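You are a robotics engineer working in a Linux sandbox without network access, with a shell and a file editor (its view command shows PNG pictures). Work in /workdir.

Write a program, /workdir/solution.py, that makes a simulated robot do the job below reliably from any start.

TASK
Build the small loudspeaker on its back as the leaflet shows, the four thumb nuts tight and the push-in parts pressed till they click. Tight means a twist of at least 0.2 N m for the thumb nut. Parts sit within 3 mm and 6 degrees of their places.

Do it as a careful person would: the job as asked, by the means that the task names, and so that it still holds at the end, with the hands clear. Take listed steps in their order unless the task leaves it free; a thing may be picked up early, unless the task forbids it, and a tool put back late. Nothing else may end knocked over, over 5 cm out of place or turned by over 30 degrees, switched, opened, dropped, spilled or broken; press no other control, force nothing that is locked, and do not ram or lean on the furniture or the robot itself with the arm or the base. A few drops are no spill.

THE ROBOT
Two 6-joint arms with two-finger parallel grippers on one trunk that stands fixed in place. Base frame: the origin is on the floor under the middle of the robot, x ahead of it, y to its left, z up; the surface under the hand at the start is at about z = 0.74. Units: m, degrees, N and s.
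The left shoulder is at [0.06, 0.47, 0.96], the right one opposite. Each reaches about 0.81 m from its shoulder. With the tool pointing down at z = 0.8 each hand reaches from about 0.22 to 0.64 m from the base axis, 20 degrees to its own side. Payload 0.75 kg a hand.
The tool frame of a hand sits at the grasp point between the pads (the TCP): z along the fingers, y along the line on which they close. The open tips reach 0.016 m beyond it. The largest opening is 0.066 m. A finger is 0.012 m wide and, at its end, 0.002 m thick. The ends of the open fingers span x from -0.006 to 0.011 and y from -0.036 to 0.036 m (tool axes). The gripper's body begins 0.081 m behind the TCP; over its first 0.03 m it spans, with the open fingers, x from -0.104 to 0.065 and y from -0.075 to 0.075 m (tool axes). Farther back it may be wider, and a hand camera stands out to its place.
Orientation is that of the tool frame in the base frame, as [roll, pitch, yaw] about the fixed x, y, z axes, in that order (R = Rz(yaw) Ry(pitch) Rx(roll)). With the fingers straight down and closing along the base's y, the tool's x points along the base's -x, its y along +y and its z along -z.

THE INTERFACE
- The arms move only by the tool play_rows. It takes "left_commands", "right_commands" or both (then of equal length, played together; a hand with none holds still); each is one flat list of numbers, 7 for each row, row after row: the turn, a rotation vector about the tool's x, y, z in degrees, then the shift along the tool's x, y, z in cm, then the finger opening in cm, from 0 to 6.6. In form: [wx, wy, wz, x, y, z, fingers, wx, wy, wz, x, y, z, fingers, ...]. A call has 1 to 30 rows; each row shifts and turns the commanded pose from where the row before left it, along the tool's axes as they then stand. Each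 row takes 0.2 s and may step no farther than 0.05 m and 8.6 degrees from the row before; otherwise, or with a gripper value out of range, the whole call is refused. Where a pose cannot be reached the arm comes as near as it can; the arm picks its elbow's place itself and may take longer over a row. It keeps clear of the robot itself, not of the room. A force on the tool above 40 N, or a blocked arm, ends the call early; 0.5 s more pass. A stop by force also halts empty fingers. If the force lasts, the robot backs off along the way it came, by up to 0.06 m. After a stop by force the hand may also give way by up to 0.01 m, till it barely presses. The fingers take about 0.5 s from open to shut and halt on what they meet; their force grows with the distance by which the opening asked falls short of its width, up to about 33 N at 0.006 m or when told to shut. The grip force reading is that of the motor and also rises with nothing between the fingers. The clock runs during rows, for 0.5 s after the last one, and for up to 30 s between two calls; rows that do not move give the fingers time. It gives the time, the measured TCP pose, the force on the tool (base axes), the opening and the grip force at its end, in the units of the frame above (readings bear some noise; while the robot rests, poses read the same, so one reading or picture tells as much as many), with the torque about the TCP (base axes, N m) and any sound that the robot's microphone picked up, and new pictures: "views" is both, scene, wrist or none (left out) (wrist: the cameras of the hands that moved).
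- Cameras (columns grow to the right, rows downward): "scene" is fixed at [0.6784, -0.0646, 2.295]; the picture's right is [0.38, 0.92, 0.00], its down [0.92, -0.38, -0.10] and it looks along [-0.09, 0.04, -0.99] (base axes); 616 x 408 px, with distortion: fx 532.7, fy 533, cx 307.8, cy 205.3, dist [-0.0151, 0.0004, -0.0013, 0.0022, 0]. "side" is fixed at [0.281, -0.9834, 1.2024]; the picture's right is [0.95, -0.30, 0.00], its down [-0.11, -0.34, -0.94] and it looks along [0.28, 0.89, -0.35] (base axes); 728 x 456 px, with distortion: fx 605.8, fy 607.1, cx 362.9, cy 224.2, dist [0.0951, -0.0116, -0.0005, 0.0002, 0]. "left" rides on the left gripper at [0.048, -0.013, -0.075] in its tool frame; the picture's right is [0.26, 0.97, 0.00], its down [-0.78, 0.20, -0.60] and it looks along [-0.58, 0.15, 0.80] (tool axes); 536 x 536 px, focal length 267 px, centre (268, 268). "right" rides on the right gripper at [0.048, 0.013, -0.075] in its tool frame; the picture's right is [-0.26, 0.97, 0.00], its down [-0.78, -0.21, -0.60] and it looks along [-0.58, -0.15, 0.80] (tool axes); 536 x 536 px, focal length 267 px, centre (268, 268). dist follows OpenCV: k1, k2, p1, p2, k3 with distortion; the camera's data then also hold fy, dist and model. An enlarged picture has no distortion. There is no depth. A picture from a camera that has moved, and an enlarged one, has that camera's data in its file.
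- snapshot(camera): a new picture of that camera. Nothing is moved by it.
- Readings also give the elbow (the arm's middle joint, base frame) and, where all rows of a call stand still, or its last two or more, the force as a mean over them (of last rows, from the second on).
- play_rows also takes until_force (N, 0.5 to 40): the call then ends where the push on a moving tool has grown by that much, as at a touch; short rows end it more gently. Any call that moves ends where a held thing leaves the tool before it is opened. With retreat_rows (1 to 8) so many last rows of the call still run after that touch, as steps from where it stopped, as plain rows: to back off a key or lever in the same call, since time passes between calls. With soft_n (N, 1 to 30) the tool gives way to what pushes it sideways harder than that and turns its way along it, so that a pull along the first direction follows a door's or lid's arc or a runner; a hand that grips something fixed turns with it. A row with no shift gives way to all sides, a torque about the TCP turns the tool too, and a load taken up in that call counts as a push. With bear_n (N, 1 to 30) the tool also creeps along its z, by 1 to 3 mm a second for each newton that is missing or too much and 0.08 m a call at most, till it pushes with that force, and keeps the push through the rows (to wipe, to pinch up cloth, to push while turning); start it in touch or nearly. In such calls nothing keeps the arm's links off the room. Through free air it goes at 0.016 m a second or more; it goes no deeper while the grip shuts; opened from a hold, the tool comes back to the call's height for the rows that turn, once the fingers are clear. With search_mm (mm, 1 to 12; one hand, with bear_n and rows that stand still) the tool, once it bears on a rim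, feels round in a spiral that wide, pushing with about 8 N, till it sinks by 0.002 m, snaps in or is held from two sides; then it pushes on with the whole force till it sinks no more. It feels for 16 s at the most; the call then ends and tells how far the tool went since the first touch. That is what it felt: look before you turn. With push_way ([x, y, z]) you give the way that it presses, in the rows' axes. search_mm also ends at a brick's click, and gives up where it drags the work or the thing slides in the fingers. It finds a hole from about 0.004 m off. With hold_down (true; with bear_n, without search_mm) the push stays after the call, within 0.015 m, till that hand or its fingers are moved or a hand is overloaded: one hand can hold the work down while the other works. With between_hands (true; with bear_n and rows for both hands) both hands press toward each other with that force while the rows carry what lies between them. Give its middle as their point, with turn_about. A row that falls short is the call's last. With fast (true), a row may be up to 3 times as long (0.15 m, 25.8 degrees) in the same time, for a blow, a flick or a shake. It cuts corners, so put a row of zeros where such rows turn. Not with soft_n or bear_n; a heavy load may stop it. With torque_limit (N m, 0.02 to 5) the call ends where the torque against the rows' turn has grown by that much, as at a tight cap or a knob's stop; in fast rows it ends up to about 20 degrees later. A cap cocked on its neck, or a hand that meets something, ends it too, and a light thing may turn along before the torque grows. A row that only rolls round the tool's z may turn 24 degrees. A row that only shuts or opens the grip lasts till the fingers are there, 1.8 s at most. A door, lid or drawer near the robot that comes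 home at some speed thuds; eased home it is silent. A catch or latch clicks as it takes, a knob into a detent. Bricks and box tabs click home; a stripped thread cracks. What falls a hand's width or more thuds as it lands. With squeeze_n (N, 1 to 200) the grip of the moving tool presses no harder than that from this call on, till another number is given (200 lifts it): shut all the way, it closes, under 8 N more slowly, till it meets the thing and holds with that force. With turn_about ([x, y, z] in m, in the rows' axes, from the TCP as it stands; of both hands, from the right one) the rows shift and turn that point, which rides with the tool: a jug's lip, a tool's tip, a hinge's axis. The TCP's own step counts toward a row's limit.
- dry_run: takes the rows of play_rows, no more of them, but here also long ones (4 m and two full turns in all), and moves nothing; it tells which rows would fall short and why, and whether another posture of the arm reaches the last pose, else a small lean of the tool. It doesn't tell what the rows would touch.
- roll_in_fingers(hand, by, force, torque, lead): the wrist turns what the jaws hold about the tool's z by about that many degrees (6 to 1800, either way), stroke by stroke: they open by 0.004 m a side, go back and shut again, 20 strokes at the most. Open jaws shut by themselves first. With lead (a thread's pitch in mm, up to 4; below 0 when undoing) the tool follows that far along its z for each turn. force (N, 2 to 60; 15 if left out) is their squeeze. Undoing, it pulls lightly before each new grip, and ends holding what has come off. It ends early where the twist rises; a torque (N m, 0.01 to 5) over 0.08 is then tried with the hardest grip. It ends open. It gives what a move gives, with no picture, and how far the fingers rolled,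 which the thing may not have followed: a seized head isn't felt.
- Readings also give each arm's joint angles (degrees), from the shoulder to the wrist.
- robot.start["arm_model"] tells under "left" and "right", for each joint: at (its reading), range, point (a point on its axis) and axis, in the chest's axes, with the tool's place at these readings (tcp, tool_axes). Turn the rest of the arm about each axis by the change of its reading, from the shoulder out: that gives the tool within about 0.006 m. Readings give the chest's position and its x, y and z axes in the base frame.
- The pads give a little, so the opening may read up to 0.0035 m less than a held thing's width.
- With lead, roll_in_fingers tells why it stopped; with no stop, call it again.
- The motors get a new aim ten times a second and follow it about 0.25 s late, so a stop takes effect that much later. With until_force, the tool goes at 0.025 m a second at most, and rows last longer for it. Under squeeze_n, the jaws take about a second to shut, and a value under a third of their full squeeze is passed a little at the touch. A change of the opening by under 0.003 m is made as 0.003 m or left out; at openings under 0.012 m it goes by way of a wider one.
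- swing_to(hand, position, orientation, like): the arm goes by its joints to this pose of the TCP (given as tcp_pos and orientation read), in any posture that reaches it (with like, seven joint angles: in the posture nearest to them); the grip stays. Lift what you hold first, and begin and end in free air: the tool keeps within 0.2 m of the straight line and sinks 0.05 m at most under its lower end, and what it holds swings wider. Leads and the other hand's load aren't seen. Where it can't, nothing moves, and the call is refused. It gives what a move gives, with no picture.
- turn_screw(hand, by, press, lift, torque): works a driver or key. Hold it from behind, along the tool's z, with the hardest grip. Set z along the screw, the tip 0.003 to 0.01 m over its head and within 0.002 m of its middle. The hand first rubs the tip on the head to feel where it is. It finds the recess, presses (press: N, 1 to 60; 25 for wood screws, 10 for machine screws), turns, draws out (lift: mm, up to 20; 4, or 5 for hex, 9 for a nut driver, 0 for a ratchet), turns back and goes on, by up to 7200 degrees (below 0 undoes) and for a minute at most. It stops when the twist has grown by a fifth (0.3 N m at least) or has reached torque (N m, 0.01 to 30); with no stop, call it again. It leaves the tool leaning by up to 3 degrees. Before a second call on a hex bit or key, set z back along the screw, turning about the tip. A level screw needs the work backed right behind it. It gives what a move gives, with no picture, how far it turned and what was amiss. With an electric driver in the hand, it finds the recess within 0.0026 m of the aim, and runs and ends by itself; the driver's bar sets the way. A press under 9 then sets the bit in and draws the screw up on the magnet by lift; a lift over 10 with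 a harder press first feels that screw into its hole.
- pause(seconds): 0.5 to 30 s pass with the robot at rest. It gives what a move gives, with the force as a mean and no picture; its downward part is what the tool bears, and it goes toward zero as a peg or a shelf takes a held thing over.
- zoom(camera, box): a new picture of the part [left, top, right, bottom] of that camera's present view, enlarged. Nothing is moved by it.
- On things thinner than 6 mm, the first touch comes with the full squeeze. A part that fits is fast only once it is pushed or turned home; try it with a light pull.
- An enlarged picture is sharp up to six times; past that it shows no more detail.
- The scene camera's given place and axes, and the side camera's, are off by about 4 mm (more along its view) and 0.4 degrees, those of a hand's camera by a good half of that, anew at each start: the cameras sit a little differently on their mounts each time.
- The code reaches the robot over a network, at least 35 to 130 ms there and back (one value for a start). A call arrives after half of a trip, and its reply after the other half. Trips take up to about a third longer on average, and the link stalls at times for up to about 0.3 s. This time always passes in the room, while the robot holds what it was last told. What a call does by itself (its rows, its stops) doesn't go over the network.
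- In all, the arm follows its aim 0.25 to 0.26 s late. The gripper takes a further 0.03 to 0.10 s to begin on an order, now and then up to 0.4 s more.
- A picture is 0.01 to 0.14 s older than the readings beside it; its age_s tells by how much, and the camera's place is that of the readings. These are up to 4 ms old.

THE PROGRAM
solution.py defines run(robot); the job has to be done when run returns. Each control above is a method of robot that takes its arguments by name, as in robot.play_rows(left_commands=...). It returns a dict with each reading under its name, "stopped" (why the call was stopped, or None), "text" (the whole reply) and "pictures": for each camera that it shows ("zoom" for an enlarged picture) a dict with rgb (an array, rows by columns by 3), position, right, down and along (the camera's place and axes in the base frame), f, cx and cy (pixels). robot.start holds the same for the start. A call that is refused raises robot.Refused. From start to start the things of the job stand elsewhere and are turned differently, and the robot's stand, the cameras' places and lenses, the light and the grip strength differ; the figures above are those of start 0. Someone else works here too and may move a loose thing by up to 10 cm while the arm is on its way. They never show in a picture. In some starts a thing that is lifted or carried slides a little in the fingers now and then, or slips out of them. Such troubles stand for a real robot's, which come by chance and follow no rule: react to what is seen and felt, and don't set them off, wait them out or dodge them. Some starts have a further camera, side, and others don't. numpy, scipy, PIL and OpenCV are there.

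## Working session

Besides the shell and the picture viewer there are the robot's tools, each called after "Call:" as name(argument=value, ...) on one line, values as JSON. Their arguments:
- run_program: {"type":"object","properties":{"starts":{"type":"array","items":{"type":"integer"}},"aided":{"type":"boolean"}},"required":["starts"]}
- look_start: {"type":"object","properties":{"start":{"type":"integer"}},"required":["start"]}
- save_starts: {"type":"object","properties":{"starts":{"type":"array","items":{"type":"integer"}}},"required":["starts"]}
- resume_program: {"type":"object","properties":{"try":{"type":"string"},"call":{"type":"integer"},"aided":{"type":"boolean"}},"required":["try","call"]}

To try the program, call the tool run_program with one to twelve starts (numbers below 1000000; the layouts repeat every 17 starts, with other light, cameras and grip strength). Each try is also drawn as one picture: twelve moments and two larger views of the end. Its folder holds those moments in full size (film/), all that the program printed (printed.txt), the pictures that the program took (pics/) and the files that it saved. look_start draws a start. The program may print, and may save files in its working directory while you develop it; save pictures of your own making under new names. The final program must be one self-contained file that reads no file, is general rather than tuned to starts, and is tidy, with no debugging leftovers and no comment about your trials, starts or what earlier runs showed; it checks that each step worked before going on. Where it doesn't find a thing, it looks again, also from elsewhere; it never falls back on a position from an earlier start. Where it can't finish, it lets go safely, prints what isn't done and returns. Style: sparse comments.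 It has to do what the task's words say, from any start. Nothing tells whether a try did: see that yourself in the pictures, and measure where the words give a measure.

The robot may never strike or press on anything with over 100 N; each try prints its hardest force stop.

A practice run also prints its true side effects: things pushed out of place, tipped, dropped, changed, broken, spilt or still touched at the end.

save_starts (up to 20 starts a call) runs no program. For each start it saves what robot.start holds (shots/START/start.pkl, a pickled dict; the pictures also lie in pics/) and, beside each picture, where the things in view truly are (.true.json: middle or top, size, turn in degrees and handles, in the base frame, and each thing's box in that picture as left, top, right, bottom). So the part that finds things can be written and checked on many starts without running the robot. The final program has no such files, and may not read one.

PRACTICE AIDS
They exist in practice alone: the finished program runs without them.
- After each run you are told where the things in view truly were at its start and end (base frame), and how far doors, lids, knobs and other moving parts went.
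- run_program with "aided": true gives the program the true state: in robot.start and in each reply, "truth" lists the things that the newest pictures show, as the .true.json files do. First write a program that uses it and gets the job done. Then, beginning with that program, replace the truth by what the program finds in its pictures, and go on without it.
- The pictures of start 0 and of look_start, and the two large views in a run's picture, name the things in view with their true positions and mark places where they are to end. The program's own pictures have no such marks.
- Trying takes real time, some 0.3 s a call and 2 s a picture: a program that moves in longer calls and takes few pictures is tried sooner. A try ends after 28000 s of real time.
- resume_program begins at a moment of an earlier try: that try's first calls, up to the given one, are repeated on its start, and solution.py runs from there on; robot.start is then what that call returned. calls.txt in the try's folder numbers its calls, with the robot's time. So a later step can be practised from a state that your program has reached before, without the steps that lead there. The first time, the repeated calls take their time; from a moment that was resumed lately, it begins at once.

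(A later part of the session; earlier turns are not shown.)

```bash
cd /workdir && ls && ls runs | tail -5 && wc -l solution.py
```

```text
build.py
crop.py
dev.py
dev_models.py
lg.sh
lib0.py
mont.py
pics
runs
shots
showfits.py
sim_plan.py
smoke.py
solution.py
src
src_old1
src_old2
src_old3
start0
t1.py
t10.py
t11.py
t12.py
t13.py
t2.py
t20.py
t21.py
t22.py
t23.py
t24.py
t25.py
t26.py
t27.py
t28.py
t3.py
t4.py
t5.py
t6.py
t7.py
t8.py
t9.py
t_survey.py
tr.sh
x0.py
x1.py
x2.py
x3.py
x4.py
x5.py
x6.py
x7.py
025_start62
026_start62
027_start62
028_start62
029_start62
1921 solution.py
```

```bash
cd /workdir && cat src/j_job.py
```

```text
# ---------------------------------------------------------------- the job

class Job:
    def __init__(self, robot):
        self.robot = robot
        self.arms = [Arm(robot, side) for side in HANDS]
        self.bench, self.calibration = Bench(self.arms), Calibration(self.arms)
        self.cabinet = self.anchor = None
        self.surveyed, self.done, self.turned = False, 0, 0
        self.upset = set()  # kinds of part that may have fallen over

    @property
    def clicked(self):
        return any(arm.clicked for arm in self.arms)

    # ------------------------------------------------------------ moving about

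    def park(self, arm):
        if not arm.parked:
            inward = -np.sign(arm.shoulder[1])
            T = pose(arm.shoulder + (0, 0.29 * inward, 0.03), turn(EZ * inward * 90 * DEG) @ DOWN)
            self.travel(arm, T, 0)
            arm.parked = True

    def travel(self, arm, T, above=0.06):
        """Takes the tool over everything in between to a place above T."""
        if T[0, 3] > STAND[0]:
            self.park(self.arms[arm is self.arms[0]])
        cloud = hand_cloud(arm.gap if arm.load else arm.opening)
        if arm.load:
            cloud = np.vstack([cloud, apply(arm.hold, arm.load.cloud)])
        here = arm.pose
        for height in np.arange(0.76, 1.06, 0.012):
            start = arm.drawn_in(shifted(here, EZ * max(0, height - here[2, 3])))
            end = arm.drawn_in(shifted(T, EZ * max(above, height - T[2, 3])))
            qa, qb = inverse(arm.side, start), inverse(arm.side, end)
            steps = int(np.abs((qb - qa) * (1, 1, 1, 0.5, 0.5, 0.5)).max() / (3 * DEG)) + 2
            way = (apply(forward(arm.side, q)[0], cloud) for q in np.linspace(qa, qb, steps))
            if all(X[:, 2].min() > TABLE + 0.03 and self.bench.clearance(np.vstack([X, X - 0.016 * EZ]), [arm.load]) > 0.012
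                   for X in way):
                break
        arm.rise(start[2, 3] - here[2, 3] - 0.008)
        arm.swing(end)
        self.surveyed = False

    # ------------------------------------------------------------ looking

    def survey(self, kinds=STOCK):
        """Finds the cabinet and the loose parts from overhead."""
        for arm in self.arms:
            self.park(arm)
        view, bench = overhead_view(self.robot, self.calibration.scene), self.bench
        cv2.imwrite(f"survey_{CALLS[0]}.png", np.uint8(view.rgb[:, :, ::-1]))  #D
        survey = Survey(view)
        bench.parts = [part for part in bench.parts if part.fitted or part is self.cabinet]
        if self.cabinet is None or not self.see_work(view):
            self.find_work(survey)
        survey.explain(self.cabinet)
        for kind in kinds:
            if bench.missing(kind):
                bench.parts += survey.find(kind, bench.missing(kind), STOCK[kind][1], 0.005 * (kind == "baffle"))
        for kind in self.upset & set(TIPPED):
            if bench.missing(kind):
                bench.parts += survey.find(kind, 1, TIPPED[kind])
        bench.clutter = survey.clutter()
        bench.unseen = next((outline_of(apply(p.pose, p.cloud)) for p in bench.loose("baffle")), None)
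        self.surveyed = True

    def find_work(self, survey):
        """Searches the whole overhead view for the cabinet; where something covers it, it is left where it was."""
        height = RIM * MM * (self.anchor is not self.cabinet)
        kind = self.anchor.kind if self.anchor else "cabinet"
        worth, T = max(survey.candidates(kind, resting(kind, 0, height), 1), key=lambda f: f[0], default=(0, None))
        if self.cabinet is None:
            if worth < 1:
                raise Trouble("the cabinet is not to be seen")
            self.cabinet = self.anchor = Part(kind, T)
            self.bench.parts = [self.cabinet]
        if worth > 0.6:
            before = self.calibration.work
            self.calibration.work = flat_pose(*T[:2, 3], TABLE + height, bearing(T[:3, 0]))
            self.set_work(self.calibration.work)
            if not self.see_work(survey.view, ((10, 3),)) and worth < 1:
                self.calibration.work = before
                self.set_work(before)

    def search(self, kind):
        """Looks over the table for a missing part with the hands' cameras."""
        for arm, angle, reach in itertools.product(self.arms, (60, 25, -10), (0.3, 0.48)):
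            toward = -np.sign(arm.shoulder[1]) * angle * DEG
            p = arm.shoulder + level(toward) * reach
            self.travel(arm, pose((p[0], p[1], TABLE + 0.25), turn(EZ * toward) @ turn(EY * 10 * DEG) @ DOWN), 0)
            view = arm.look()
            eye = view.camera[:3, 3]
            survey = Survey(flattened([view], eye, eye[:2] + [[-0.22], [0.22]]))
            for part in self.bench.parts:
                survey.explain(part)
            self.bench.parts += survey.find(kind, 1, STOCK[kind][1])
            if self.bench.loose(kind):
                return
        raise Trouble(f"no loose {kind} is to be seen")

    def search_seat(self, kind, seat):
        """Looks whether a part that is missing from the table has stayed in or on its seat."""
        part = Part(kind, self.cabinet.pose @ pose(seat))
        view = self.view_from(min(self.arms, key=lambda arm: arm.radius(part.place)), part.place, 0.17)
        self.see_work(view, ((0, 0), (6, 2)))
        T, others = self.cabinet.pose @ pose(seat), self.bench.others(view, part)
        fit = max((view.find(part.shape, shifted(T, EZ * height), spread(4, 4, 3, 5, 5, 5), others)
                   for height in np.arange(0.001, FIRST_TOUCH[kind] * MM - seat[2] + 0.002, 0.006)), key=lambda f: f.quality)
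        log("AT SEAT", kind, fit.quality, *mmdeg(offset(fit.pose, T)))  #D
        if fit.quality > 0.62:
            part.pose, part.seat = fit.pose, inv(self.cabinet.pose) @ fit.pose
            self.bench.parts.append(part)

    def see_work(self, view, doubts=((0, 0), (6, 2), (25, 12))):
        """Finds the cabinet, or the baffle once that covers it, ever farther (mm, degrees) from where it was."""
        others, cov = self.bench.others(view, self.anchor), self.calibration.cov.copy()
        for shift, twist in doubts:
            self.calibration.loosen(shift, twist)
            T = self.calibration.see_work(view, self.anchor.shape, others)
            if T is not None:
                self.set_work(T)
                return True
        self.calibration.cov = cov
        return False

    def set_work(self, T):
        self.cabinet.pose = T if self.anchor is self.cabinet else T @ inv(self.anchor.seat)
        for part in self.bench.parts:
            if part.seat is not None:
                part.pose = self.cabinet.pose @ part.seat

    def see_part(self, view, part):
        flat = part.kind != "baffle" and part.seat is None
        loose = spread(6, 6, 1.2, 0.6, 0.6, 5) if flat else spread(6, 6, 6, 5, 5, 5)
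        fit = view.find(part.shape, part.pose, loose + self.calibration.doubt(view, part.place), self.bench.others(view, part))
        if fit.quality > 0.5:
            part.pose = fit.pose
        return fit.quality > 0.5

    def see_load(self, view):
        """Finds where the held part sits in the fingers; it may have slid or swivelled since it was taken."""
        arm, part = view.arm, view.arm.load
        part.pose = expected = arm.pose @ arm.taken
        pads, axes = apply(arm.pose, PAD), arm.pose[:3, :3]
        A, others = carry(part.place - pads) @ both(axes), self.bench.others(view, part)
        fit = view.find(part.shape, expected, A @ spread(1.2, 0.5, 1, 1, 1.5, 1) @ A.T, others, 0.5)
        for swivel in (0, 10, -10, 22, -22):
            if fit.quality < (0.5 if swivel else 0.75):
                guess = pose(pads, turn(axes[:, 1] * swivel * DEG)) @ shifted(expected, -pads)
                slid = view.find(part.shape, guess, A @ spread(4, 0.8, 4, 3, 8, 3) @ A.T, others)
                if slid.quality > max(fit.quality + 0.12, 0.55):
                    fit, arm.taken = slid, inv(arm.pose) @ slid.pose
                    log("SLID", *mmdeg(offset(fit.pose, expected)))  #D
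        if fit.quality > 0.45:
            arm.hold = inv(arm.pose) @ fit.pose
            log("hold", part.kind, (arm.hold[:3, 3] * 1000).round(1), arm.hold[:3, 2])  #D
        if fit.quality <= 0.45: log("LOAD NOT SEEN")  #D
        part.pose = arm.pose @ arm.hold

    def calibrate(self, arm):
        """Looks at the cabinet from a few sides, which tells the errors of the arm's joints."""
        toward = bearing(self.cabinet.place - arm.shoulder)
        reach = min(0.5, arm.radius(self.cabinet.place) - 0.06)
        seen = 0
        for back, aside, spin, tilt in ((0.04, 0, 0, 0), (0, 0.13, -60, 12), (0, -0.13, 60, 12), (0.1, 0, 20, -12)):
            p = arm.shoulder + level(toward) * (reach - back) + level(toward + 90 * DEG) * aside
            R = turn(EZ * (toward + spin * DEG)) @ turn(EY * tilt * DEG) @ DOWN
            self.travel(arm, pose((p[0], p[1], TABLE + 0.21), R), 0)
            seen += self.see_work(arm.look(), ((0, 0), (6, 2)))
            if seen == 1:
                self.calibration.see_fingers(arm)
        if seen < 2:
            raise Trouble(f"the {arm.side} hand's camera does not find the cabinet")

    def view_from(self, arm, point, height):
        toward = bearing(point - arm.shoulder)
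        p = point - level(toward) * (height - 0.15)
        self.travel(arm, pose((p[0], p[1], TABLE + height), turn(EZ * toward) @ DOWN), 0)
        return arm.look()

    # ------------------------------------------------------------ handling

    def take(self, part, grasp):
        arm, grip = grasp.arm, grasp.grip
        arm.set_fingers(grip.opening)
        aimed = part.pose @ grasp.taking
        height = max(0.04, apply(part.pose, part.cloud)[:, 2].max() - aimed[2, 3] + 0.035)
        self.travel(arm, aimed, height + 0.025)
        arm.descend(arm.drawn_in(shifted(aimed, EZ * height)), 0.005)
        view = arm.look()
        if not (self.see_work(view) if part is self.cabinet else self.see_part(view, part)):
            raise Trouble(f"the {part.kind} is not where it was")
        T = part.pose @ grasp.taking
        for _ in range(3):
            miss = arm.descend(T)
            if norm(miss[:2]) < (0.0015 if part.kind == "nut" else 0.002) and abs(miss[2]) < 0.002:
                break
        arm.set_fingers(0, grip.squeeze)
        log("GRIP", part.kind, "gap", arm.gap * 1000, "width", grip.width * 1000)  #D
        if not -0.008 < arm.gap - grip.width < 0.004:
            raise Trouble(f"the fingers did not close on the {part.kind}")
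        slip = inv(T) @ arm.pose
        arm.hold = arm.taken = inv(grasp.tool @ pose(slip[:3, 3] * (1, 0, 1), slip[:3, :3]))
        arm.load, arm.grasp, arm.origin, arm.snags, part.seat = part, grasp, part.pose, 0, None

    def lift(self, arm):
        arm.unstretch()
        arm.rise(0.03)
        self.see_load(arm.look())

    def let_go(self, arm):
        part, arm.load = arm.load, None
        part.pose = arm.pose @ arm.hold
        arm.set_fingers(arm.grasp.grip.opening)
        arm.rise(max(0.02, apply(part.pose, part.cloud)[:, 2].max() - arm.pose[2, 3] + 0.025))

    def put_down(self, arm, rest):
        part = arm.load
        self.travel(arm, rest @ inv(arm.hold))
        self.see_load(arm.look())
        T = rest @ inv(arm.hold)
        if arm.strain(T) == np.inf:
            T = arm.drawn_in(rest @ arm.grasp.tool)
        arm.descend(shifted(T, EZ * 0.012), 0.008)
        for _ in range(2):
            if arm.pose[2, 3] - T[2, 3] > 0.002:
                arm.lower(arm.pose[2, 3] - T[2, 3], 0.004)
        self.let_go(arm)
        part.pose = pose((*part.place[:2], rest[2, 3]), rest[:3, :3])

    def relay(self, part, fitters):
        plan = self.bench.relay(part, fitters)
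        if plan is None:
            raise Trouble(f"no hand can get at the {part.kind}")
        grasp, rest = plan
        log("RELAY", part.kind, grasp.arm.side, "tilt", grasp.tilt / DEG, "pen", grasp.grip.penalty, part.place, rest[:3, 3], rest[:3, 2])  #D
        self.take(part, grasp)
        self.lift(grasp.arm)
        self.put_down(grasp.arm, rest)
        part.visited.append(part.place)

    def clear_hands(self):
        """Sets back whatever a hand still holds, and lifts the hands."""
        for arm in self.arms:
            if arm.load and (arm.load is self.cabinet or arm.load.seat is not None or arm.snags > 1):
                self.let_go(arm)
            elif arm.load:
                arm.snags += 1
                arm.rise(0.03)
                self.put_down(arm, arm.origin)
            elif not arm.parked:
                arm.set_fingers(max(arm.opening, arm.gap + 0.012))
                arm.rise(0.03)

    def haul(self, grasp, way):
        """Draws the cabinet along. Its wall lags askew in the fingers, by an angle that their opening tells."""
        arm, cabinet = grasp.arm, self.cabinet
        self.take(cabinet, grasp)
        first, shut = arm.command @ inv(arm.aim(way[0] @ grasp.tool)), arm.gap
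        arm.play(*((first @ arm.aim(T @ grasp.tool), 0.012) for T in way[1:]))
        for k in range(4):
            pads, lag = apply(arm.pose, PAD), -np.sign(arm.twist) * np.arctan((arm.gap - shut) / 0.016)
            arm.hold = inv(arm.pose) @ flat_pose(*pads, lag) @ shifted(arm.pose @ arm.taken, -pads)
            T = way[-1] @ inv(arm.hold)
            miss = offset(T, arm.pose) * (1, 1, 0, 0, 0, 1)
            log("LAG", lag / DEG, *mmdeg(miss))  #D
            if k == 3 or norm(miss[:2]) + 0.1 * abs(miss[5]) < 0.005 or abs(lag) > 30 * DEG or arm.strain(T) == np.inf:
                break
            arm.play((nudged(arm.command, miss), 0.008))
        self.let_go(arm)
        cabinet.pose = self.calibration.work = flat_pose(*cabinet.place[:2], TABLE, bearing(cabinet.pose[:3, 0]))
        self.calibration.loosen(12, 6)
        if not self.see_work(self.view_from(arm, cabinet.place, 0.21)):
            raise Trouble("the cabinet is not where it was")

    def move_cabinet(self):
        """Draws the cabinet over the table to where both hands reach it."""
        cabinet, bench = self.cabinet, self.bench
        for hauls in range(6):
            site = bench.site(cabinet, 0.3 + 0.5 * hauls)
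            miss = offset(site, cabinet.pose)
            log("CABINET miss", miss[:3] * 1000, miss[5] / DEG)  #D
            if norm(miss[:2]) < 0.006 and abs(miss[5]) < 3 * DEG:
                return
            bench.reserved = bench.swept(cabinet, site)
            for part in bench.in_the_way(bench.reserved):
                seats = [np.array(seat) * MM for kind, seat in SEATS if kind == part.kind]
                self.relay(part, {arm for seat in seats for arm in bench.fitters(part.kind, site, seat)})
            bench.reserved = None
            plan = bench.haul(cabinet, shifted(site, EX * 0.008 * (abs(miss[5]) > 20 * DEG)))
            if plan is None:
                break
            log("HAUL", plan[0].arm.side, plan[0].grip.point, plan[0].tilt / DEG, len(plan[1]))  #D
            self.haul(*plan)
            truth_of(self, "cabinet")  #D
        raise Trouble("the cabinet could not be drawn within reach")

    def fetch(self, kind, seat):
        """Takes up a part so that it can be seated; gives the arm and the part's pose in the cabinet."""
        bench = self.bench
        fitters = bench.fitters(kind, self.cabinet.pose, seat)
        for _ in range(8):
            part = min(bench.loose(kind), key=lambda p: (p.seat is None, bench.work_left(p.place, p.pose[:3, 2], fitters)))
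            grasp = bench.direct(part, self.cabinet.pose, seat)
            if grasp is not None:
                log("INSTALL", kind, grasp.arm.side, part.place)  #D
                self.take(part, grasp)
                self.lift(grasp.arm)
                return grasp.arm, bench.seat_for(part, grasp, self.cabinet.pose, seat)[1]
            self.relay(part, fitters)
        raise Trouble(f"the {kind} could not be brought within reach")

    # ------------------------------------------------------------ fitting

    def see_miss(self, arm, S):
        """Looks how far the load is off a pose in the cabinet's frame."""
        view, hides = arm.look(), arm.load.kind == "baffle"
        self.see_load(view)
        if not (self.see_work(view, ((0, 0), (3, 1))) or hides or self.see_work(view)):
            raise Trouble("the cabinet is not where it was")
        miss = offset(arm.pose @ arm.hold, self.cabinet.pose @ S)
        log("MISS", arm.load.kind, *mmdeg(miss))  #D
        truth_of(self, arm.load.kind, arm.load.place)  #D
        return miss

    def align(self, arm, S):
        """Holds the load just above its seat, lined up by the hand's camera."""
        gap = 0.008 if arm.weight else 0.005
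        hover = shifted(S, EZ * (FIRST_TOUCH[arm.load.kind] * MM + gap - S[2, 3]))
        self.travel(arm, self.cabinet.pose @ hover @ inv(arm.hold), 0.04)
        for k in range(7):
            miss = self.see_miss(arm, hover)
            if k == 6 or k and norm(miss[:2]) < 0.0006 + 0.00015 * k and 0.001 - gap < miss[2] < 0.008:
                return
            arm.descend(self.cabinet.pose @ hover @ inv(arm.hold), learning=1 / (1 + 0.5 * k))

    def height_of_load(self, arm, S):
        return (inv(self.cabinet.pose @ S) @ arm.pose @ arm.hold)[2, 3]

    def feed(self, arm, S, height, limit):
        """Lowers the load to a height over its seat, wiggling it if it stays above the limit."""
        kind = arm.load.kind
        arm.lower(self.height_of_load(arm, S) - height, 0.004)
        log("FED", kind, self.height_of_load(arm, S) * 1000, "limit", limit * 1000)  #D
        for size in (0.003, 0.0055):
            if self.height_of_load(arm, S) > limit:
                arm.lower(0, 0.002)
                arm.wiggle(size, TWIST.get(kind, 0) * DEG)
                log("WIGGLED", kind, self.height_of_load(arm, S) * 1000)  #D
        if self.height_of_load(arm, S) > limit:
            arm.bear(20 if kind in PUSH_IN else 8, 2, search_mm=3)
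            log("SEARCHED", kind, self.height_of_load(arm, S) * 1000)  #D
        return self.height_of_load(arm, S) < limit

    def enter(self, arm, S):
        """Brings the load past the rim of its seat."""
        rim = FIRST_TOUCH[arm.load.kind] * MM - S[2, 3]
        self.align(arm, S)
        if self.feed(arm, S, rim - 0.002, max(rim - 0.0035, 0.0015)):
            arm.load.seat = S
        return arm.load.seat is not None

    def withdraw(self, arm):
        log("AGAIN")  #D
        arm.load.seat = None
        arm.rise(0.025)

    def lay_in(self, arm, S):
        part = arm.load
        for _ in range(4):
            if self.enter(arm, S) and self.feed(arm, S, 0, 0.002):
                miss = self.see_miss(arm, S)
                if miss[2] < 0.003 and norm(miss[3:5]) < 3 * DEG:
                    return self.let_go(arm)
            self.withdraw(arm)
        raise Trouble(f"the {part.kind} does not go down into its place")

    def push_in(self, arm, S):
        if not any(self.enter(arm, S) or self.withdraw(arm) for _ in range(3)):
            raise Trouble(f"the {arm.load.kind} does not go into its place")
        arm.lower(self.height_of_load(arm, S) - 0.004, 0.004)
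        log("SUNK", self.height_of_load(arm, S) * 1000)  #D
        for force in (14, 28):
            if not self.clicked:
                arm.bear(force, 12)
                log("PRESSED", force, self.height_of_load(arm, S) * 1000)  #D
        self.let_go(arm)

    def hover_over(self, arm, T, height):
        """Brings the empty hand above a tool pose in the cabinet's frame and looks where the cabinet is."""
        self.travel(arm, self.cabinet.pose @ T, height + 0.02)
        arm.descend(shifted(self.cabinet.pose @ T, EZ * height), 0.005)
        if not self.see_work(arm.look()):
            raise Trouble("the cabinet is not where it was")
        arm.descend(self.cabinet.pose @ T)

    def press_on_top(self, arm, part, angle):
        """Presses a part home with the fingertips."""
        top, opening = np.array(PRESS[part.kind]) * MM
        arm.set_fingers(opening)
        T = arm.upright_at(apply(part.pose, EZ * top) + EZ * (TIP[2] + 0.006), angle)
        self.hover_over(arm, inv(self.cabinet.pose) @ T, 0.02)
        arm.bear(30, 16)
        log("TOP PRESSED", (arm.pose[2, 3] - T[2, 3] + 0.006) * 1000)  #D
        arm.rise(0.03)

    def start_nut(self, arm, S):
        """Sets a nut on its stud and starts it with one stroke of the wrist."""
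        for _ in range(4):
            self.align(arm, S)
            arm.lower(self.height_of_load(arm, S) - 0.006, 0.002)
            log("FED nut", self.height_of_load(arm, S) * 1000)  #D
            arm.load.seat = S
            arm.roll(STROKE, 22.5, about=np.clip(arm.hold[0, 3], -0.007, 0.007), squeeze_n=20)
            if norm(self.see_miss(arm, S)[:2]) < 0.0022:
                arm.load, self.turned = None, 2 * STROKE
                return
            self.withdraw(arm)
        raise Trouble("the nut does not go onto its stud")

    def regrip(self, arm, point, angle, bias):
        """Rolls the open hand back round a nut and centres it there; gives the correction that this took."""
        arm.opening = 0.04
        for swing in (0, 60, 0, 60, 0):
            start = shifted(arm.aim(arm.upright_at(point, arm.wrist_angle), arm.ROLLING), bias)
            arm.roll(angle + swing, 22.5, start)
            error = point - apply(arm.pose, EX * PAD[0])
            log("err", error * 1000, "bias", bias * 1000)  #D
            bias = np.clip(bias + error * (0.5, 0.5, 0.5 if error[2] > 0 else 0.3), -0.012, 0.012)
            if not swing and norm(error[:2]) < 0.003 and error[2] > -0.0045:
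                break
        arm.opening = 0
        return bias

    def tighten(self, arm, seat):
        """Runs a nut down stroke by stroke, the last ones slowly, till it has resisted twice."""
        point, bias, resisted = apply(self.cabinet.pose, seat + EZ * 0.0195), np.zeros(3), False
        for _ in range(18):
            slow = resisted or self.turned > FREE_RUN
            span, step, squeeze, limit = (70, 5, 200, 0.25) if slow else (STROKE, 22.5, 15, 0.2)
            bias = self.regrip(arm, point, -span, bias)
            stopped = arm.roll(span, step, squeeze_n=squeeze, torque_limit=limit)
            went = arm.wrist_angle + span
            log("STROKE", self.turned, went, stopped, arm.twist, arm.gap * 1000)  #D
            if arm.gap < 0.02:
                raise Trouble("the fingers lost the nut")
            self.turned += went
            if stopped:
                arm.set_fingers(0.04)
                if resisted and went < 45:
                    return arm.rise(0.035)
                arm.swing(shifted(arm.upright_at(point, arm.wrist_angle), bias), arm.ROLLING)
            resisted = stopped
        raise Trouble("the nut does not come tight")

    def check_seated(self, arm, part, S, sure):
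        """Looks whether a part sits in its place; a click or a tight thread allows for more error of sight."""
        view, T = arm.look(), self.cabinet.pose @ S
        part.pose, part.seat = T, S
        if part.kind == "baffle":
            self.anchor, self.calibration.work, part.fitted = part, self.calibration.work @ S, True
            self.calibration.loosen(1, 0.4)
        self.see_work(view)
        T, others = self.cabinet.pose @ S, self.bench.others(view, part)
        fit = view.find(part.shape, T, spread(1, 1, 2, 2, 2, 2), others)
        if fit.quality < 0.6:
            fit = max(fit, view.find(part.shape, T, spread(4, 4, 5, 6, 6, 6), others), key=lambda f: f.quality)
        miss, leeway = part.miss(fit.pose, T), 2 if sure else 1
        log("SEATED", part.kind, fit.quality, *mmdeg(miss))  #D
        truth_of(self, part.kind, part.place); truth_of(self, "cabinet")  #D
        if (fit.quality < 0.5 / leeway or norm(miss[:2]) > 0.004 or miss[2] > 0.0018 * leeway
                or norm(miss[3:5]) > (9 if part.round else 2.8) * DEG):
            raise Trouble(f"the {part.kind} does not sit in its place")
        part.fitted = True

    def install(self, kind, seat):
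        bench = self.bench
        if self.anchor.kind == kind:
            return
        if bench.missing(kind) and not self.surveyed:
            self.survey()
        if bench.missing(kind):
            self.search_seat(kind, seat)
        if not bench.loose(kind) and kind in set(TIPPED) - self.upset:
            self.upset.add(kind)
            self.survey()
        if not bench.loose(kind):
            self.search(kind)
        part = next((p for p in bench.loose(kind) if p.begun(seat)), None)
        if part is not None:
            arm, S = min(self.arms, key=lambda arm: arm.radius(part.place)), pose(seat)
            if kind == "nut":
                arm.set_fingers(0.04)
                self.hover_over(arm, inv(self.cabinet.pose) @ arm.upright_at(part.place + EZ * 0.022, 0), 0.03)
        else:
            arm, S = self.fetch(kind, seat)
            part = arm.load
            (self.start_nut if kind == "nut" else self.push_in if kind in PUSH_IN else self.lay_in)(arm, S)
        if kind == "nut":
            self.tighten(arm, seat)
        for angle in (0, 60, -60):
            if kind in PUSH_IN and not self.clicked:
                self.press_on_top(arm, part, angle)
                log("TOP CLICK" if self.clicked else "NO CLICK")  #D
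        self.check_seated(arm, part, S, self.clicked or kind == "nut")

    # ------------------------------------------------------------ the whole

    def persist(self, step, *args, tries=6):
        """Does a step; after a mishap it frees the hands, looks afresh and does it again."""
        for attempt in range(tries):
            try:
                if attempt:
                    self.clear_hands()
                    self.survey()
                return step(*args)
            except (Trouble, self.robot.Refused) as trouble:
                log("TROUBLE", trouble, traceback.format_exc().splitlines()[-9:-2])  #D
                self.bench.reserved, reason = None, trouble
                self.upset |= {arm.lost for arm in self.arms}
        raise Trouble(reason)

    def prepare(self):
        self.persist(self.survey, ())
        for arm in self.arms:
            self.persist(self.calibrate, arm)
        self.persist(self.survey)
        checkpoint(self, "surveyed")  #D
        self.persist(self.move_cabinet)

    def assemble(self):
        for kind, seat in SEATS[self.done:]:
            checkpoint(self, kind)  #D
            for arm in self.arms:
                arm.clicked = False
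            self.persist(self.install, kind, np.array(seat) * MM)
            self.done += 1

    def leave(self):
        for _ in range(3):
            try:
                self.clear_hands()
                for arm in self.arms:
                    self.park(arm)
                return
            except (Trouble, self.robot.Refused) as trouble:
                print(f"Trouble in clearing the hands: {trouble}")


def run(robot):
    job = Job(robot)
    try:
        job.prepare()
        job.assemble()
    except Trouble as trouble:
        print(f"Not done ({trouble}): " + ", ".join(kind for kind, _ in SEATS[job.done:]))
    job.leave()
```

```bash
cd /workdir && cat src/f_arm.py
```

```text
# ---------------------------------------------------------------- moving the arms

STILL = [0] * 6


class Arm:
    """One arm. Its methods take and give true poses; the errors of its readings are in offsets and mount."""

    # Every descent starts with the joints set off like this, so that their friction always acts the same way.
    PRELOAD = np.radians([0.6, 0, -2.2, 1.2, 2.2, 1.5])
    # How far the command leads the joints while they rise or the wrist rolls; the shoulder's is per metre of reach.
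    RISING, ROLLING = np.radians([0, -5.6, -0.7, 0, 0.25, 0]), np.radians([0, -2.3, -0.45, 0, 0.1, 0])
    GIVE = np.radians([0, 0.42, 0.4, 0, 0.8, 0])  # of each joint, per N m

    def __init__(self, robot, side):
        self.robot, self.side, self.shoulder = robot, side, SHOULDER[side]
        self.opening, self.parked, self.clicked, self.snags = 0.066, False, False, 0
        self.load = self.lost = self.hold = self.taken = self.grasp = self.origin = None
        self.hear(robot.start)
        self.command = self.reading
        self.mount = self.stated_mount = inv(self.reading) @ camera_pose(robot.start["pictures"][side])
        self.offsets, self.lead = np.zeros(6), np.radians([-0.1, -0.3, 0.1, -0.1, -0.3, -0.2])

    def hear(self, reply):
        """Takes in a reply; tells whether the call ended early."""
        turned = Rotation.from_euler("xyz", reply[self.side + "_orientation"], degrees=True)
        self.reading = pose(reply[self.side + "_tcp_pos"], turned.as_matrix())
        self.gap, self.twist = reply[self.side + "_finger_gap"], -reply[self.side + "_ft_torque"][2]
        self.clicked |= any(sound in reply["text"].lower() for sound in ("click", "snap"))
        log_call(self, reply)  #D
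        stopped = bool(reply["stopped"]) or "now the measured one" in reply["text"]
        if stopped:
            self.command = self.reading
        if self.load and self.opening == 0 and self.gap < self.grasp.grip.width - 0.009:
            part, self.load, self.lost = self.load, None, self.load.kind
            part.pose = self.pose @ self.hold
            raise Trouble(f"the {part.kind} slipped out of the fingers")
        return stopped

    @property
    def pose(self):
        return forward(self.side, inverse(self.side, self.reading) + self.offsets)[0]

    @property
    def weight(self):
        return WEIGHT.get(self.load.kind, 0) if self.load else 0

    def joints(self, T):
        return inverse(self.side, T) - self.offsets

    def sag(self, q):
        return self.GIVE * forward(self.side, q)[1][2] * self.weight

    def radius(self, p):
        return np.linalg.norm((p - self.shoulder)[..., :2], axis=-1)

    def strain(self, T, weight=0):
        """How awkward a tool pose is for this arm; infinite where it is out of range."""
        q = self.joints(T)
        if (q < LIMITS[0]).any() or (q > LIMITS[1]).any() or self.radius(T[:3, 3] - WRIST * T[:3, 2]) < 0.25:
            return np.inf
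        q = q / DEG
        stretch = (min(0, q[2] + 35) / 35) ** 2 + weight * (min(0, q[2] + 25) / 60) ** 2
        return stretch + (q[3] / 90) ** 2 + (max(0, abs(q[5]) - 110) / 100) ** 2

    def drawn_in(self, T):
        """The pose itself, or one nearer to the shoulder where it is too far."""
        w = T[:3, 3] - WRIST * T[:3, 2] - self.shoulder
        excess = norm(w[:2]) - np.sqrt((0.596 - 0.002 * self.weight) ** 2 - w[2] ** 2)
        return shifted(T, -level(bearing(w)) * max(excess, 0))

    def rows_to(self, goal, step):
        spin, shift = turn_of(self.command[:3, :3].T @ goal[:3, :3]), goal[:3, 3] - self.command[:3, 3]
        n = int(max(norm(shift) / step, norm(spin) / min(8 * DEG, 5 * step))) + 1
        rows = [[*spin / n / DEG, *shift / n * 100 @ self.command[:3, :3] @ turn(spin * k / n)] for k in range(n)]
        self.command = goal
        return rows

    def pace(self):
        """The longest row: far out and under load, the drag of faster joints reads as a large force."""
        return 0.006 if self.weight and self.radius(self.command[:3, 3]) > 0.62 else 0.05

    def play(self, *legs):
        """Moves the commanded pose through legs of (pose, metres a row)."""
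        rows = [row for goal, step in legs for row in self.rows_to(goal, min(step, self.pace()))]
        for first in range(0, len(rows), 30):
            if self.send(rows[first:first + 30]):
                raise Stopped(f"the {self.side} arm was stopped")

    def send(self, rows, **options):
        flat = [float(x) for row in rows for x in (*row, self.opening * 100)]
        return self.hear(self.robot.play_rows(**{self.side + "_commands": flat}, **options))

    def set_fingers(self, opening, squeeze=200):
        self.opening = float(np.clip(opening, 0, 0.066))
        self.send([STILL], squeeze_n=squeeze)

    def aim(self, T, lead=None):
        """The command that brings the tool to a pose, by default at the end of a descent."""
        q = self.joints(T)
        lead = self.lead if lead is None else lead * (1, self.radius(T[:3, 3]), 1, 1, 1, 1)
        return forward(self.side, q + lead + self.sag(q))[0]

    def swing(self, T, lead=np.zeros(6)):
        goal, sign = self.aim(T, lead), -1 if self.side == "left" else 1
        like = np.insert(inverse(self.side, goal) / DEG * (sign, 1, 1, sign, 1, sign) + (0, 0, 90, 0, 0, 0), 2, 0)
        angles = Rotation.from_matrix(goal[:3, :3]).as_euler("xyz", degrees=True)
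        self.parked = False
        try:
            reply = self.robot.swing_to(hand=self.side, position=goal[:3, 3].tolist(),
                                        orientation=angles.tolist(), like=like.tolist())
        except self.robot.Refused:
            log("REFUSED", (inverse(self.side, self.command) / DEG).round(0), (inverse(self.side, goal) / DEG).round(0), self.command[:3, 3], goal[:3, 3])  #D
            return self.creep(goal)
        self.command = goal
        if self.hear(reply):
            log("SWING STOPPED")  #D
            self.creep(goal)

    def creep(self, goal):
        way = np.linspace(inverse(self.side, self.command), inverse(self.side, goal), 9)
        self.play(*((forward(self.side, q)[0], 0.02) for q in way[1:]))

    def rise(self, height):
        """Lifts the tool straight up; the first leg only takes up the joints' friction."""
        if height > 0.002:
            here, step = self.pose, 0.012 if self.weight else 0.02
            top = self.drawn_in(shifted(here, EZ * (height + 0.003)))
            self.play((self.aim(here, self.RISING), 0.03), (self.aim(top, self.RISING), step))
            missing = top[2, 3] - self.pose[2, 3]
            log("rise", *mmdeg(offset(self.pose, top)))  #D
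            if missing > 0.007:
                self.play((self.drawn_in(shifted(self.command, EZ * missing)), step))

    def unstretch(self):
        """Slides a heavy load inward where the arm is too straight to lift it."""
        if self.weight and self.joints(self.pose)[2] < -47 * DEG:
            self.play((shifted(self.command, 0.028 * EZ - 0.03 * level(bearing(self.pose[:3, 3] - self.shoulder))), 0.004))

    def descend(self, T, run=0.015, learning=0.8):
        """Comes down to a pose from above, and learns by how much the joints trail."""
        goal, height = self.aim(T), run + 0.09 * self.radius(T[:3, 3]) ** 2 + 0.003 * self.weight
        top = forward(self.side, inverse(self.side, self.drawn_in(shifted(goal, EZ * height))) + self.PRELOAD)[0]
        self.play((top, 0.03), (shifted(goal, EZ * 0.014), 0.012), (goal, 0.006))
        miss, q = offset(self.pose, T), inverse(self.side, self.reading)
        trail = np.clip(inverse(self.side, self.command) - q - self.sag(q), -3 * DEG, 3 * DEG)
        self.lead = self.lead + learning * (trail - self.lead)
        log("descend miss", *mmdeg(miss), "lead", (self.lead / DEG).round(1))  #D
        return miss

    def pressing(self):
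        """The way in which the command has to go for the soft arm to press straight down."""
        return unit(-EZ - 0.28 * level(bearing(self.reading[:3, 3] - self.shoulder)))

    def lower(self, depth, beyond=0.0):
        """Goes straight down toward a touch, and then presses."""
        low = shifted(self.command, -EZ * max(depth, 0))
        try:
            self.play((low, 0.004), (shifted(low, self.pressing() * beyond), 0.004))
        except Stopped:
            self.swing(self.pose)

    def wiggle(self, size, twist):
        """Swivels the hand from the wrist in a widening spiral, turning it to and fro as well."""
        middle, wrist = self.command, pose(-EZ * WRIST)
        swivels = [np.array([size / WRIST * np.cos(k), size / WRIST * np.sin(k), twist * np.sin(0.62 * k)])
                   * (0.4 + 0.6 * k / 20) for k in range(21)]
        self.play(*((middle @ wrist @ pose(R=turn(v)) @ inv(wrist), 0.03) for v in swivels), (middle, 0.03))

    def bear(self, force, rows, **options):
        """Presses with a force, then lets the push off."""
        way = self.pressing()
        self.command = shifted(self.reading, way * force * 0.0015)
        self.send([STILL] * rows, bear_n=force, push_way=(way @ self.reading[:3, :3]).tolist(), **options)
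        self.swing(self.pose)

    @property
    def wrist_angle(self):
        return inverse(self.side, self.reading)[5] / DEG

    def roll(self, angle, step, start=None, about=PAD[0], **options):
        """Turns the last joint to this angle, about a line between the pads; tells whether the twist ended it."""
        rows = [STILL] + ([] if start is None else self.rows_to(start, 0.04))
        by, axis = angle - inverse(self.side, self.command)[5] / DEG, pose(EX * about)
        n = min(int(max(abs(by) / step, abs(by * DEG * about) / 0.0015)) + 1, 30 - len(rows))
        self.command = self.command @ axis @ flat_pose(0, 0, 0, by * DEG) @ inv(axis)
        return self.send(rows + [[0, 0, by / n, 0, 0, 0]] * n, turn_about=[float(about), 0, 0], **options)

    def upright_at(self, point, angle, about=PAD[0]):
        """The tool pointing down, with its last joint at this angle and the line between its pads through a point."""
        R = turn(EZ * (bearing(point - self.shoulder) - angle * DEG - self.offsets[5])) @ DOWN
        return pose(point - R[:, 0] * about, R)

    def look(self):
        picture = self.robot.snapshot(camera=self.side)["pictures"][self.side]
        self.reading = camera_pose(picture) @ inv(self.stated_mount)
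        view = View(picture)
        self.place_view(view)
        return view

    def place_view(self, view):
        view.arm, view.camera, view.fingers = self, self.pose @ self.mount, [(fingers_shape(self.gap), self.pose)]


class Calibration:
    """A Kalman filter over both arms' joint offsets and camera mounts, the scene camera and the work."""

    SLOTS = {"left": (slice(0, 6), slice(6, 12)), "right": (slice(12, 18), slice(18, 24))}
    SCENE, WORK = slice(24, 30), slice(30, 36)

    def __init__(self, arms):
        self.arms, self.scene, self.work = arms, np.zeros(6), np.eye(4)
        arm = [np.diag(np.square(np.radians([1.5, 1, 1, 3, 1.5, 3]))), spread(2, 2, 2.5, 0.25, 0.25, 0.25)]
        self.cov = block_diag(*arm, *arm, spread(4, 4, 8, 0.4, 0.4, 0.4), spread(0, 0, 0.3, 0.05, 0.05, 0))

    def loosen(self, shift, twist):
        self.cov[self.WORK, self.WORK] += spread(shift, shift, 0, 0, 0, twist)

    def sensitivity(self, view, point):
        """How a thing at this point seems to move in a view with each of the errors."""
        H, from_camera = np.zeros((6, len(self.cov))), carry(point - view.camera[:3, 3])
        if view.arm is None:
            H[:, self.SCENE] = -from_camera
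        else:
            tool, J = forward(view.arm.side, inverse(view.arm.side, view.arm.pose))
            joints, mount = self.SLOTS[view.arm.side]
            H[:, joints], H[:, mount] = -carry(point - tool[:3, 3]) @ J, -from_camera @ both(tool[:3, :3])
        return H

    def doubt(self, view, point):
        H = self.sensitivity(view, point)
        return H @ self.cov @ H.T

    def learn(self, view, shape, T, H, noise, others, least):
        """Fits a shape that is expected at T and corrects the errors; gives its pose in the corrected view."""
        S = H @ self.cov @ H.T + noise
        fit = view.find(shape, T, S, others, least)
        if fit.quality < least:
            return None
        gain = self.cov @ H.T
        change = gain @ np.linalg.solve(S, offset(fit.pose, T))
        self.cov += np.diag((0.04 * change) ** 2) - gain @ np.linalg.solve(np.eye(6) + fit.info @ S, fit.info) @ gain.T
        self.cov = (self.cov + self.cov.T) / 2
        seen = inv(view.camera) @ fit.pose
        for arm in self.arms:
            joints, mount = self.SLOTS[arm.side]
            arm.offsets, arm.mount = arm.offsets + change[joints], nudged(arm.mount, change[mount])
        self.scene, self.work = self.scene + change[self.SCENE], nudged(self.work, change[self.WORK])
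        if view.arm is None:
            view.camera = nudged(view.camera, change[self.SCENE])
        else:
            view.arm.place_view(view)
            log("offsets", view.arm.side, (view.arm.offsets / DEG).round(1), mmdeg(offset(view.arm.mount, view.arm.stated_mount))[0])  #D
        return view.camera @ seen

    def see_work(self, view, shape, others, least=0.6):
        H = self.sensitivity(view, self.work[:3, 3])
        H[:, self.WORK] = np.eye(6)
        return self.learn(view, shape, self.work, H, spread(0.8, 0.8, 0.8, 0.25, 0.25, 0.25), others, least)

    def see_fingers(self, arm):
        view = arm.look()
        H, view.fingers = self.sensitivity(view, arm.pose[:3, 3]), []
        H[:, self.SLOTS[arm.side][0]] = 0
        noise = spread(0.3, 0.2, 0.3, 0.05, 0.05, 0.05)
        return self.learn(view, fingers_shape(arm.gap, False), arm.pose, H, noise, (), 0.85) is not None
```

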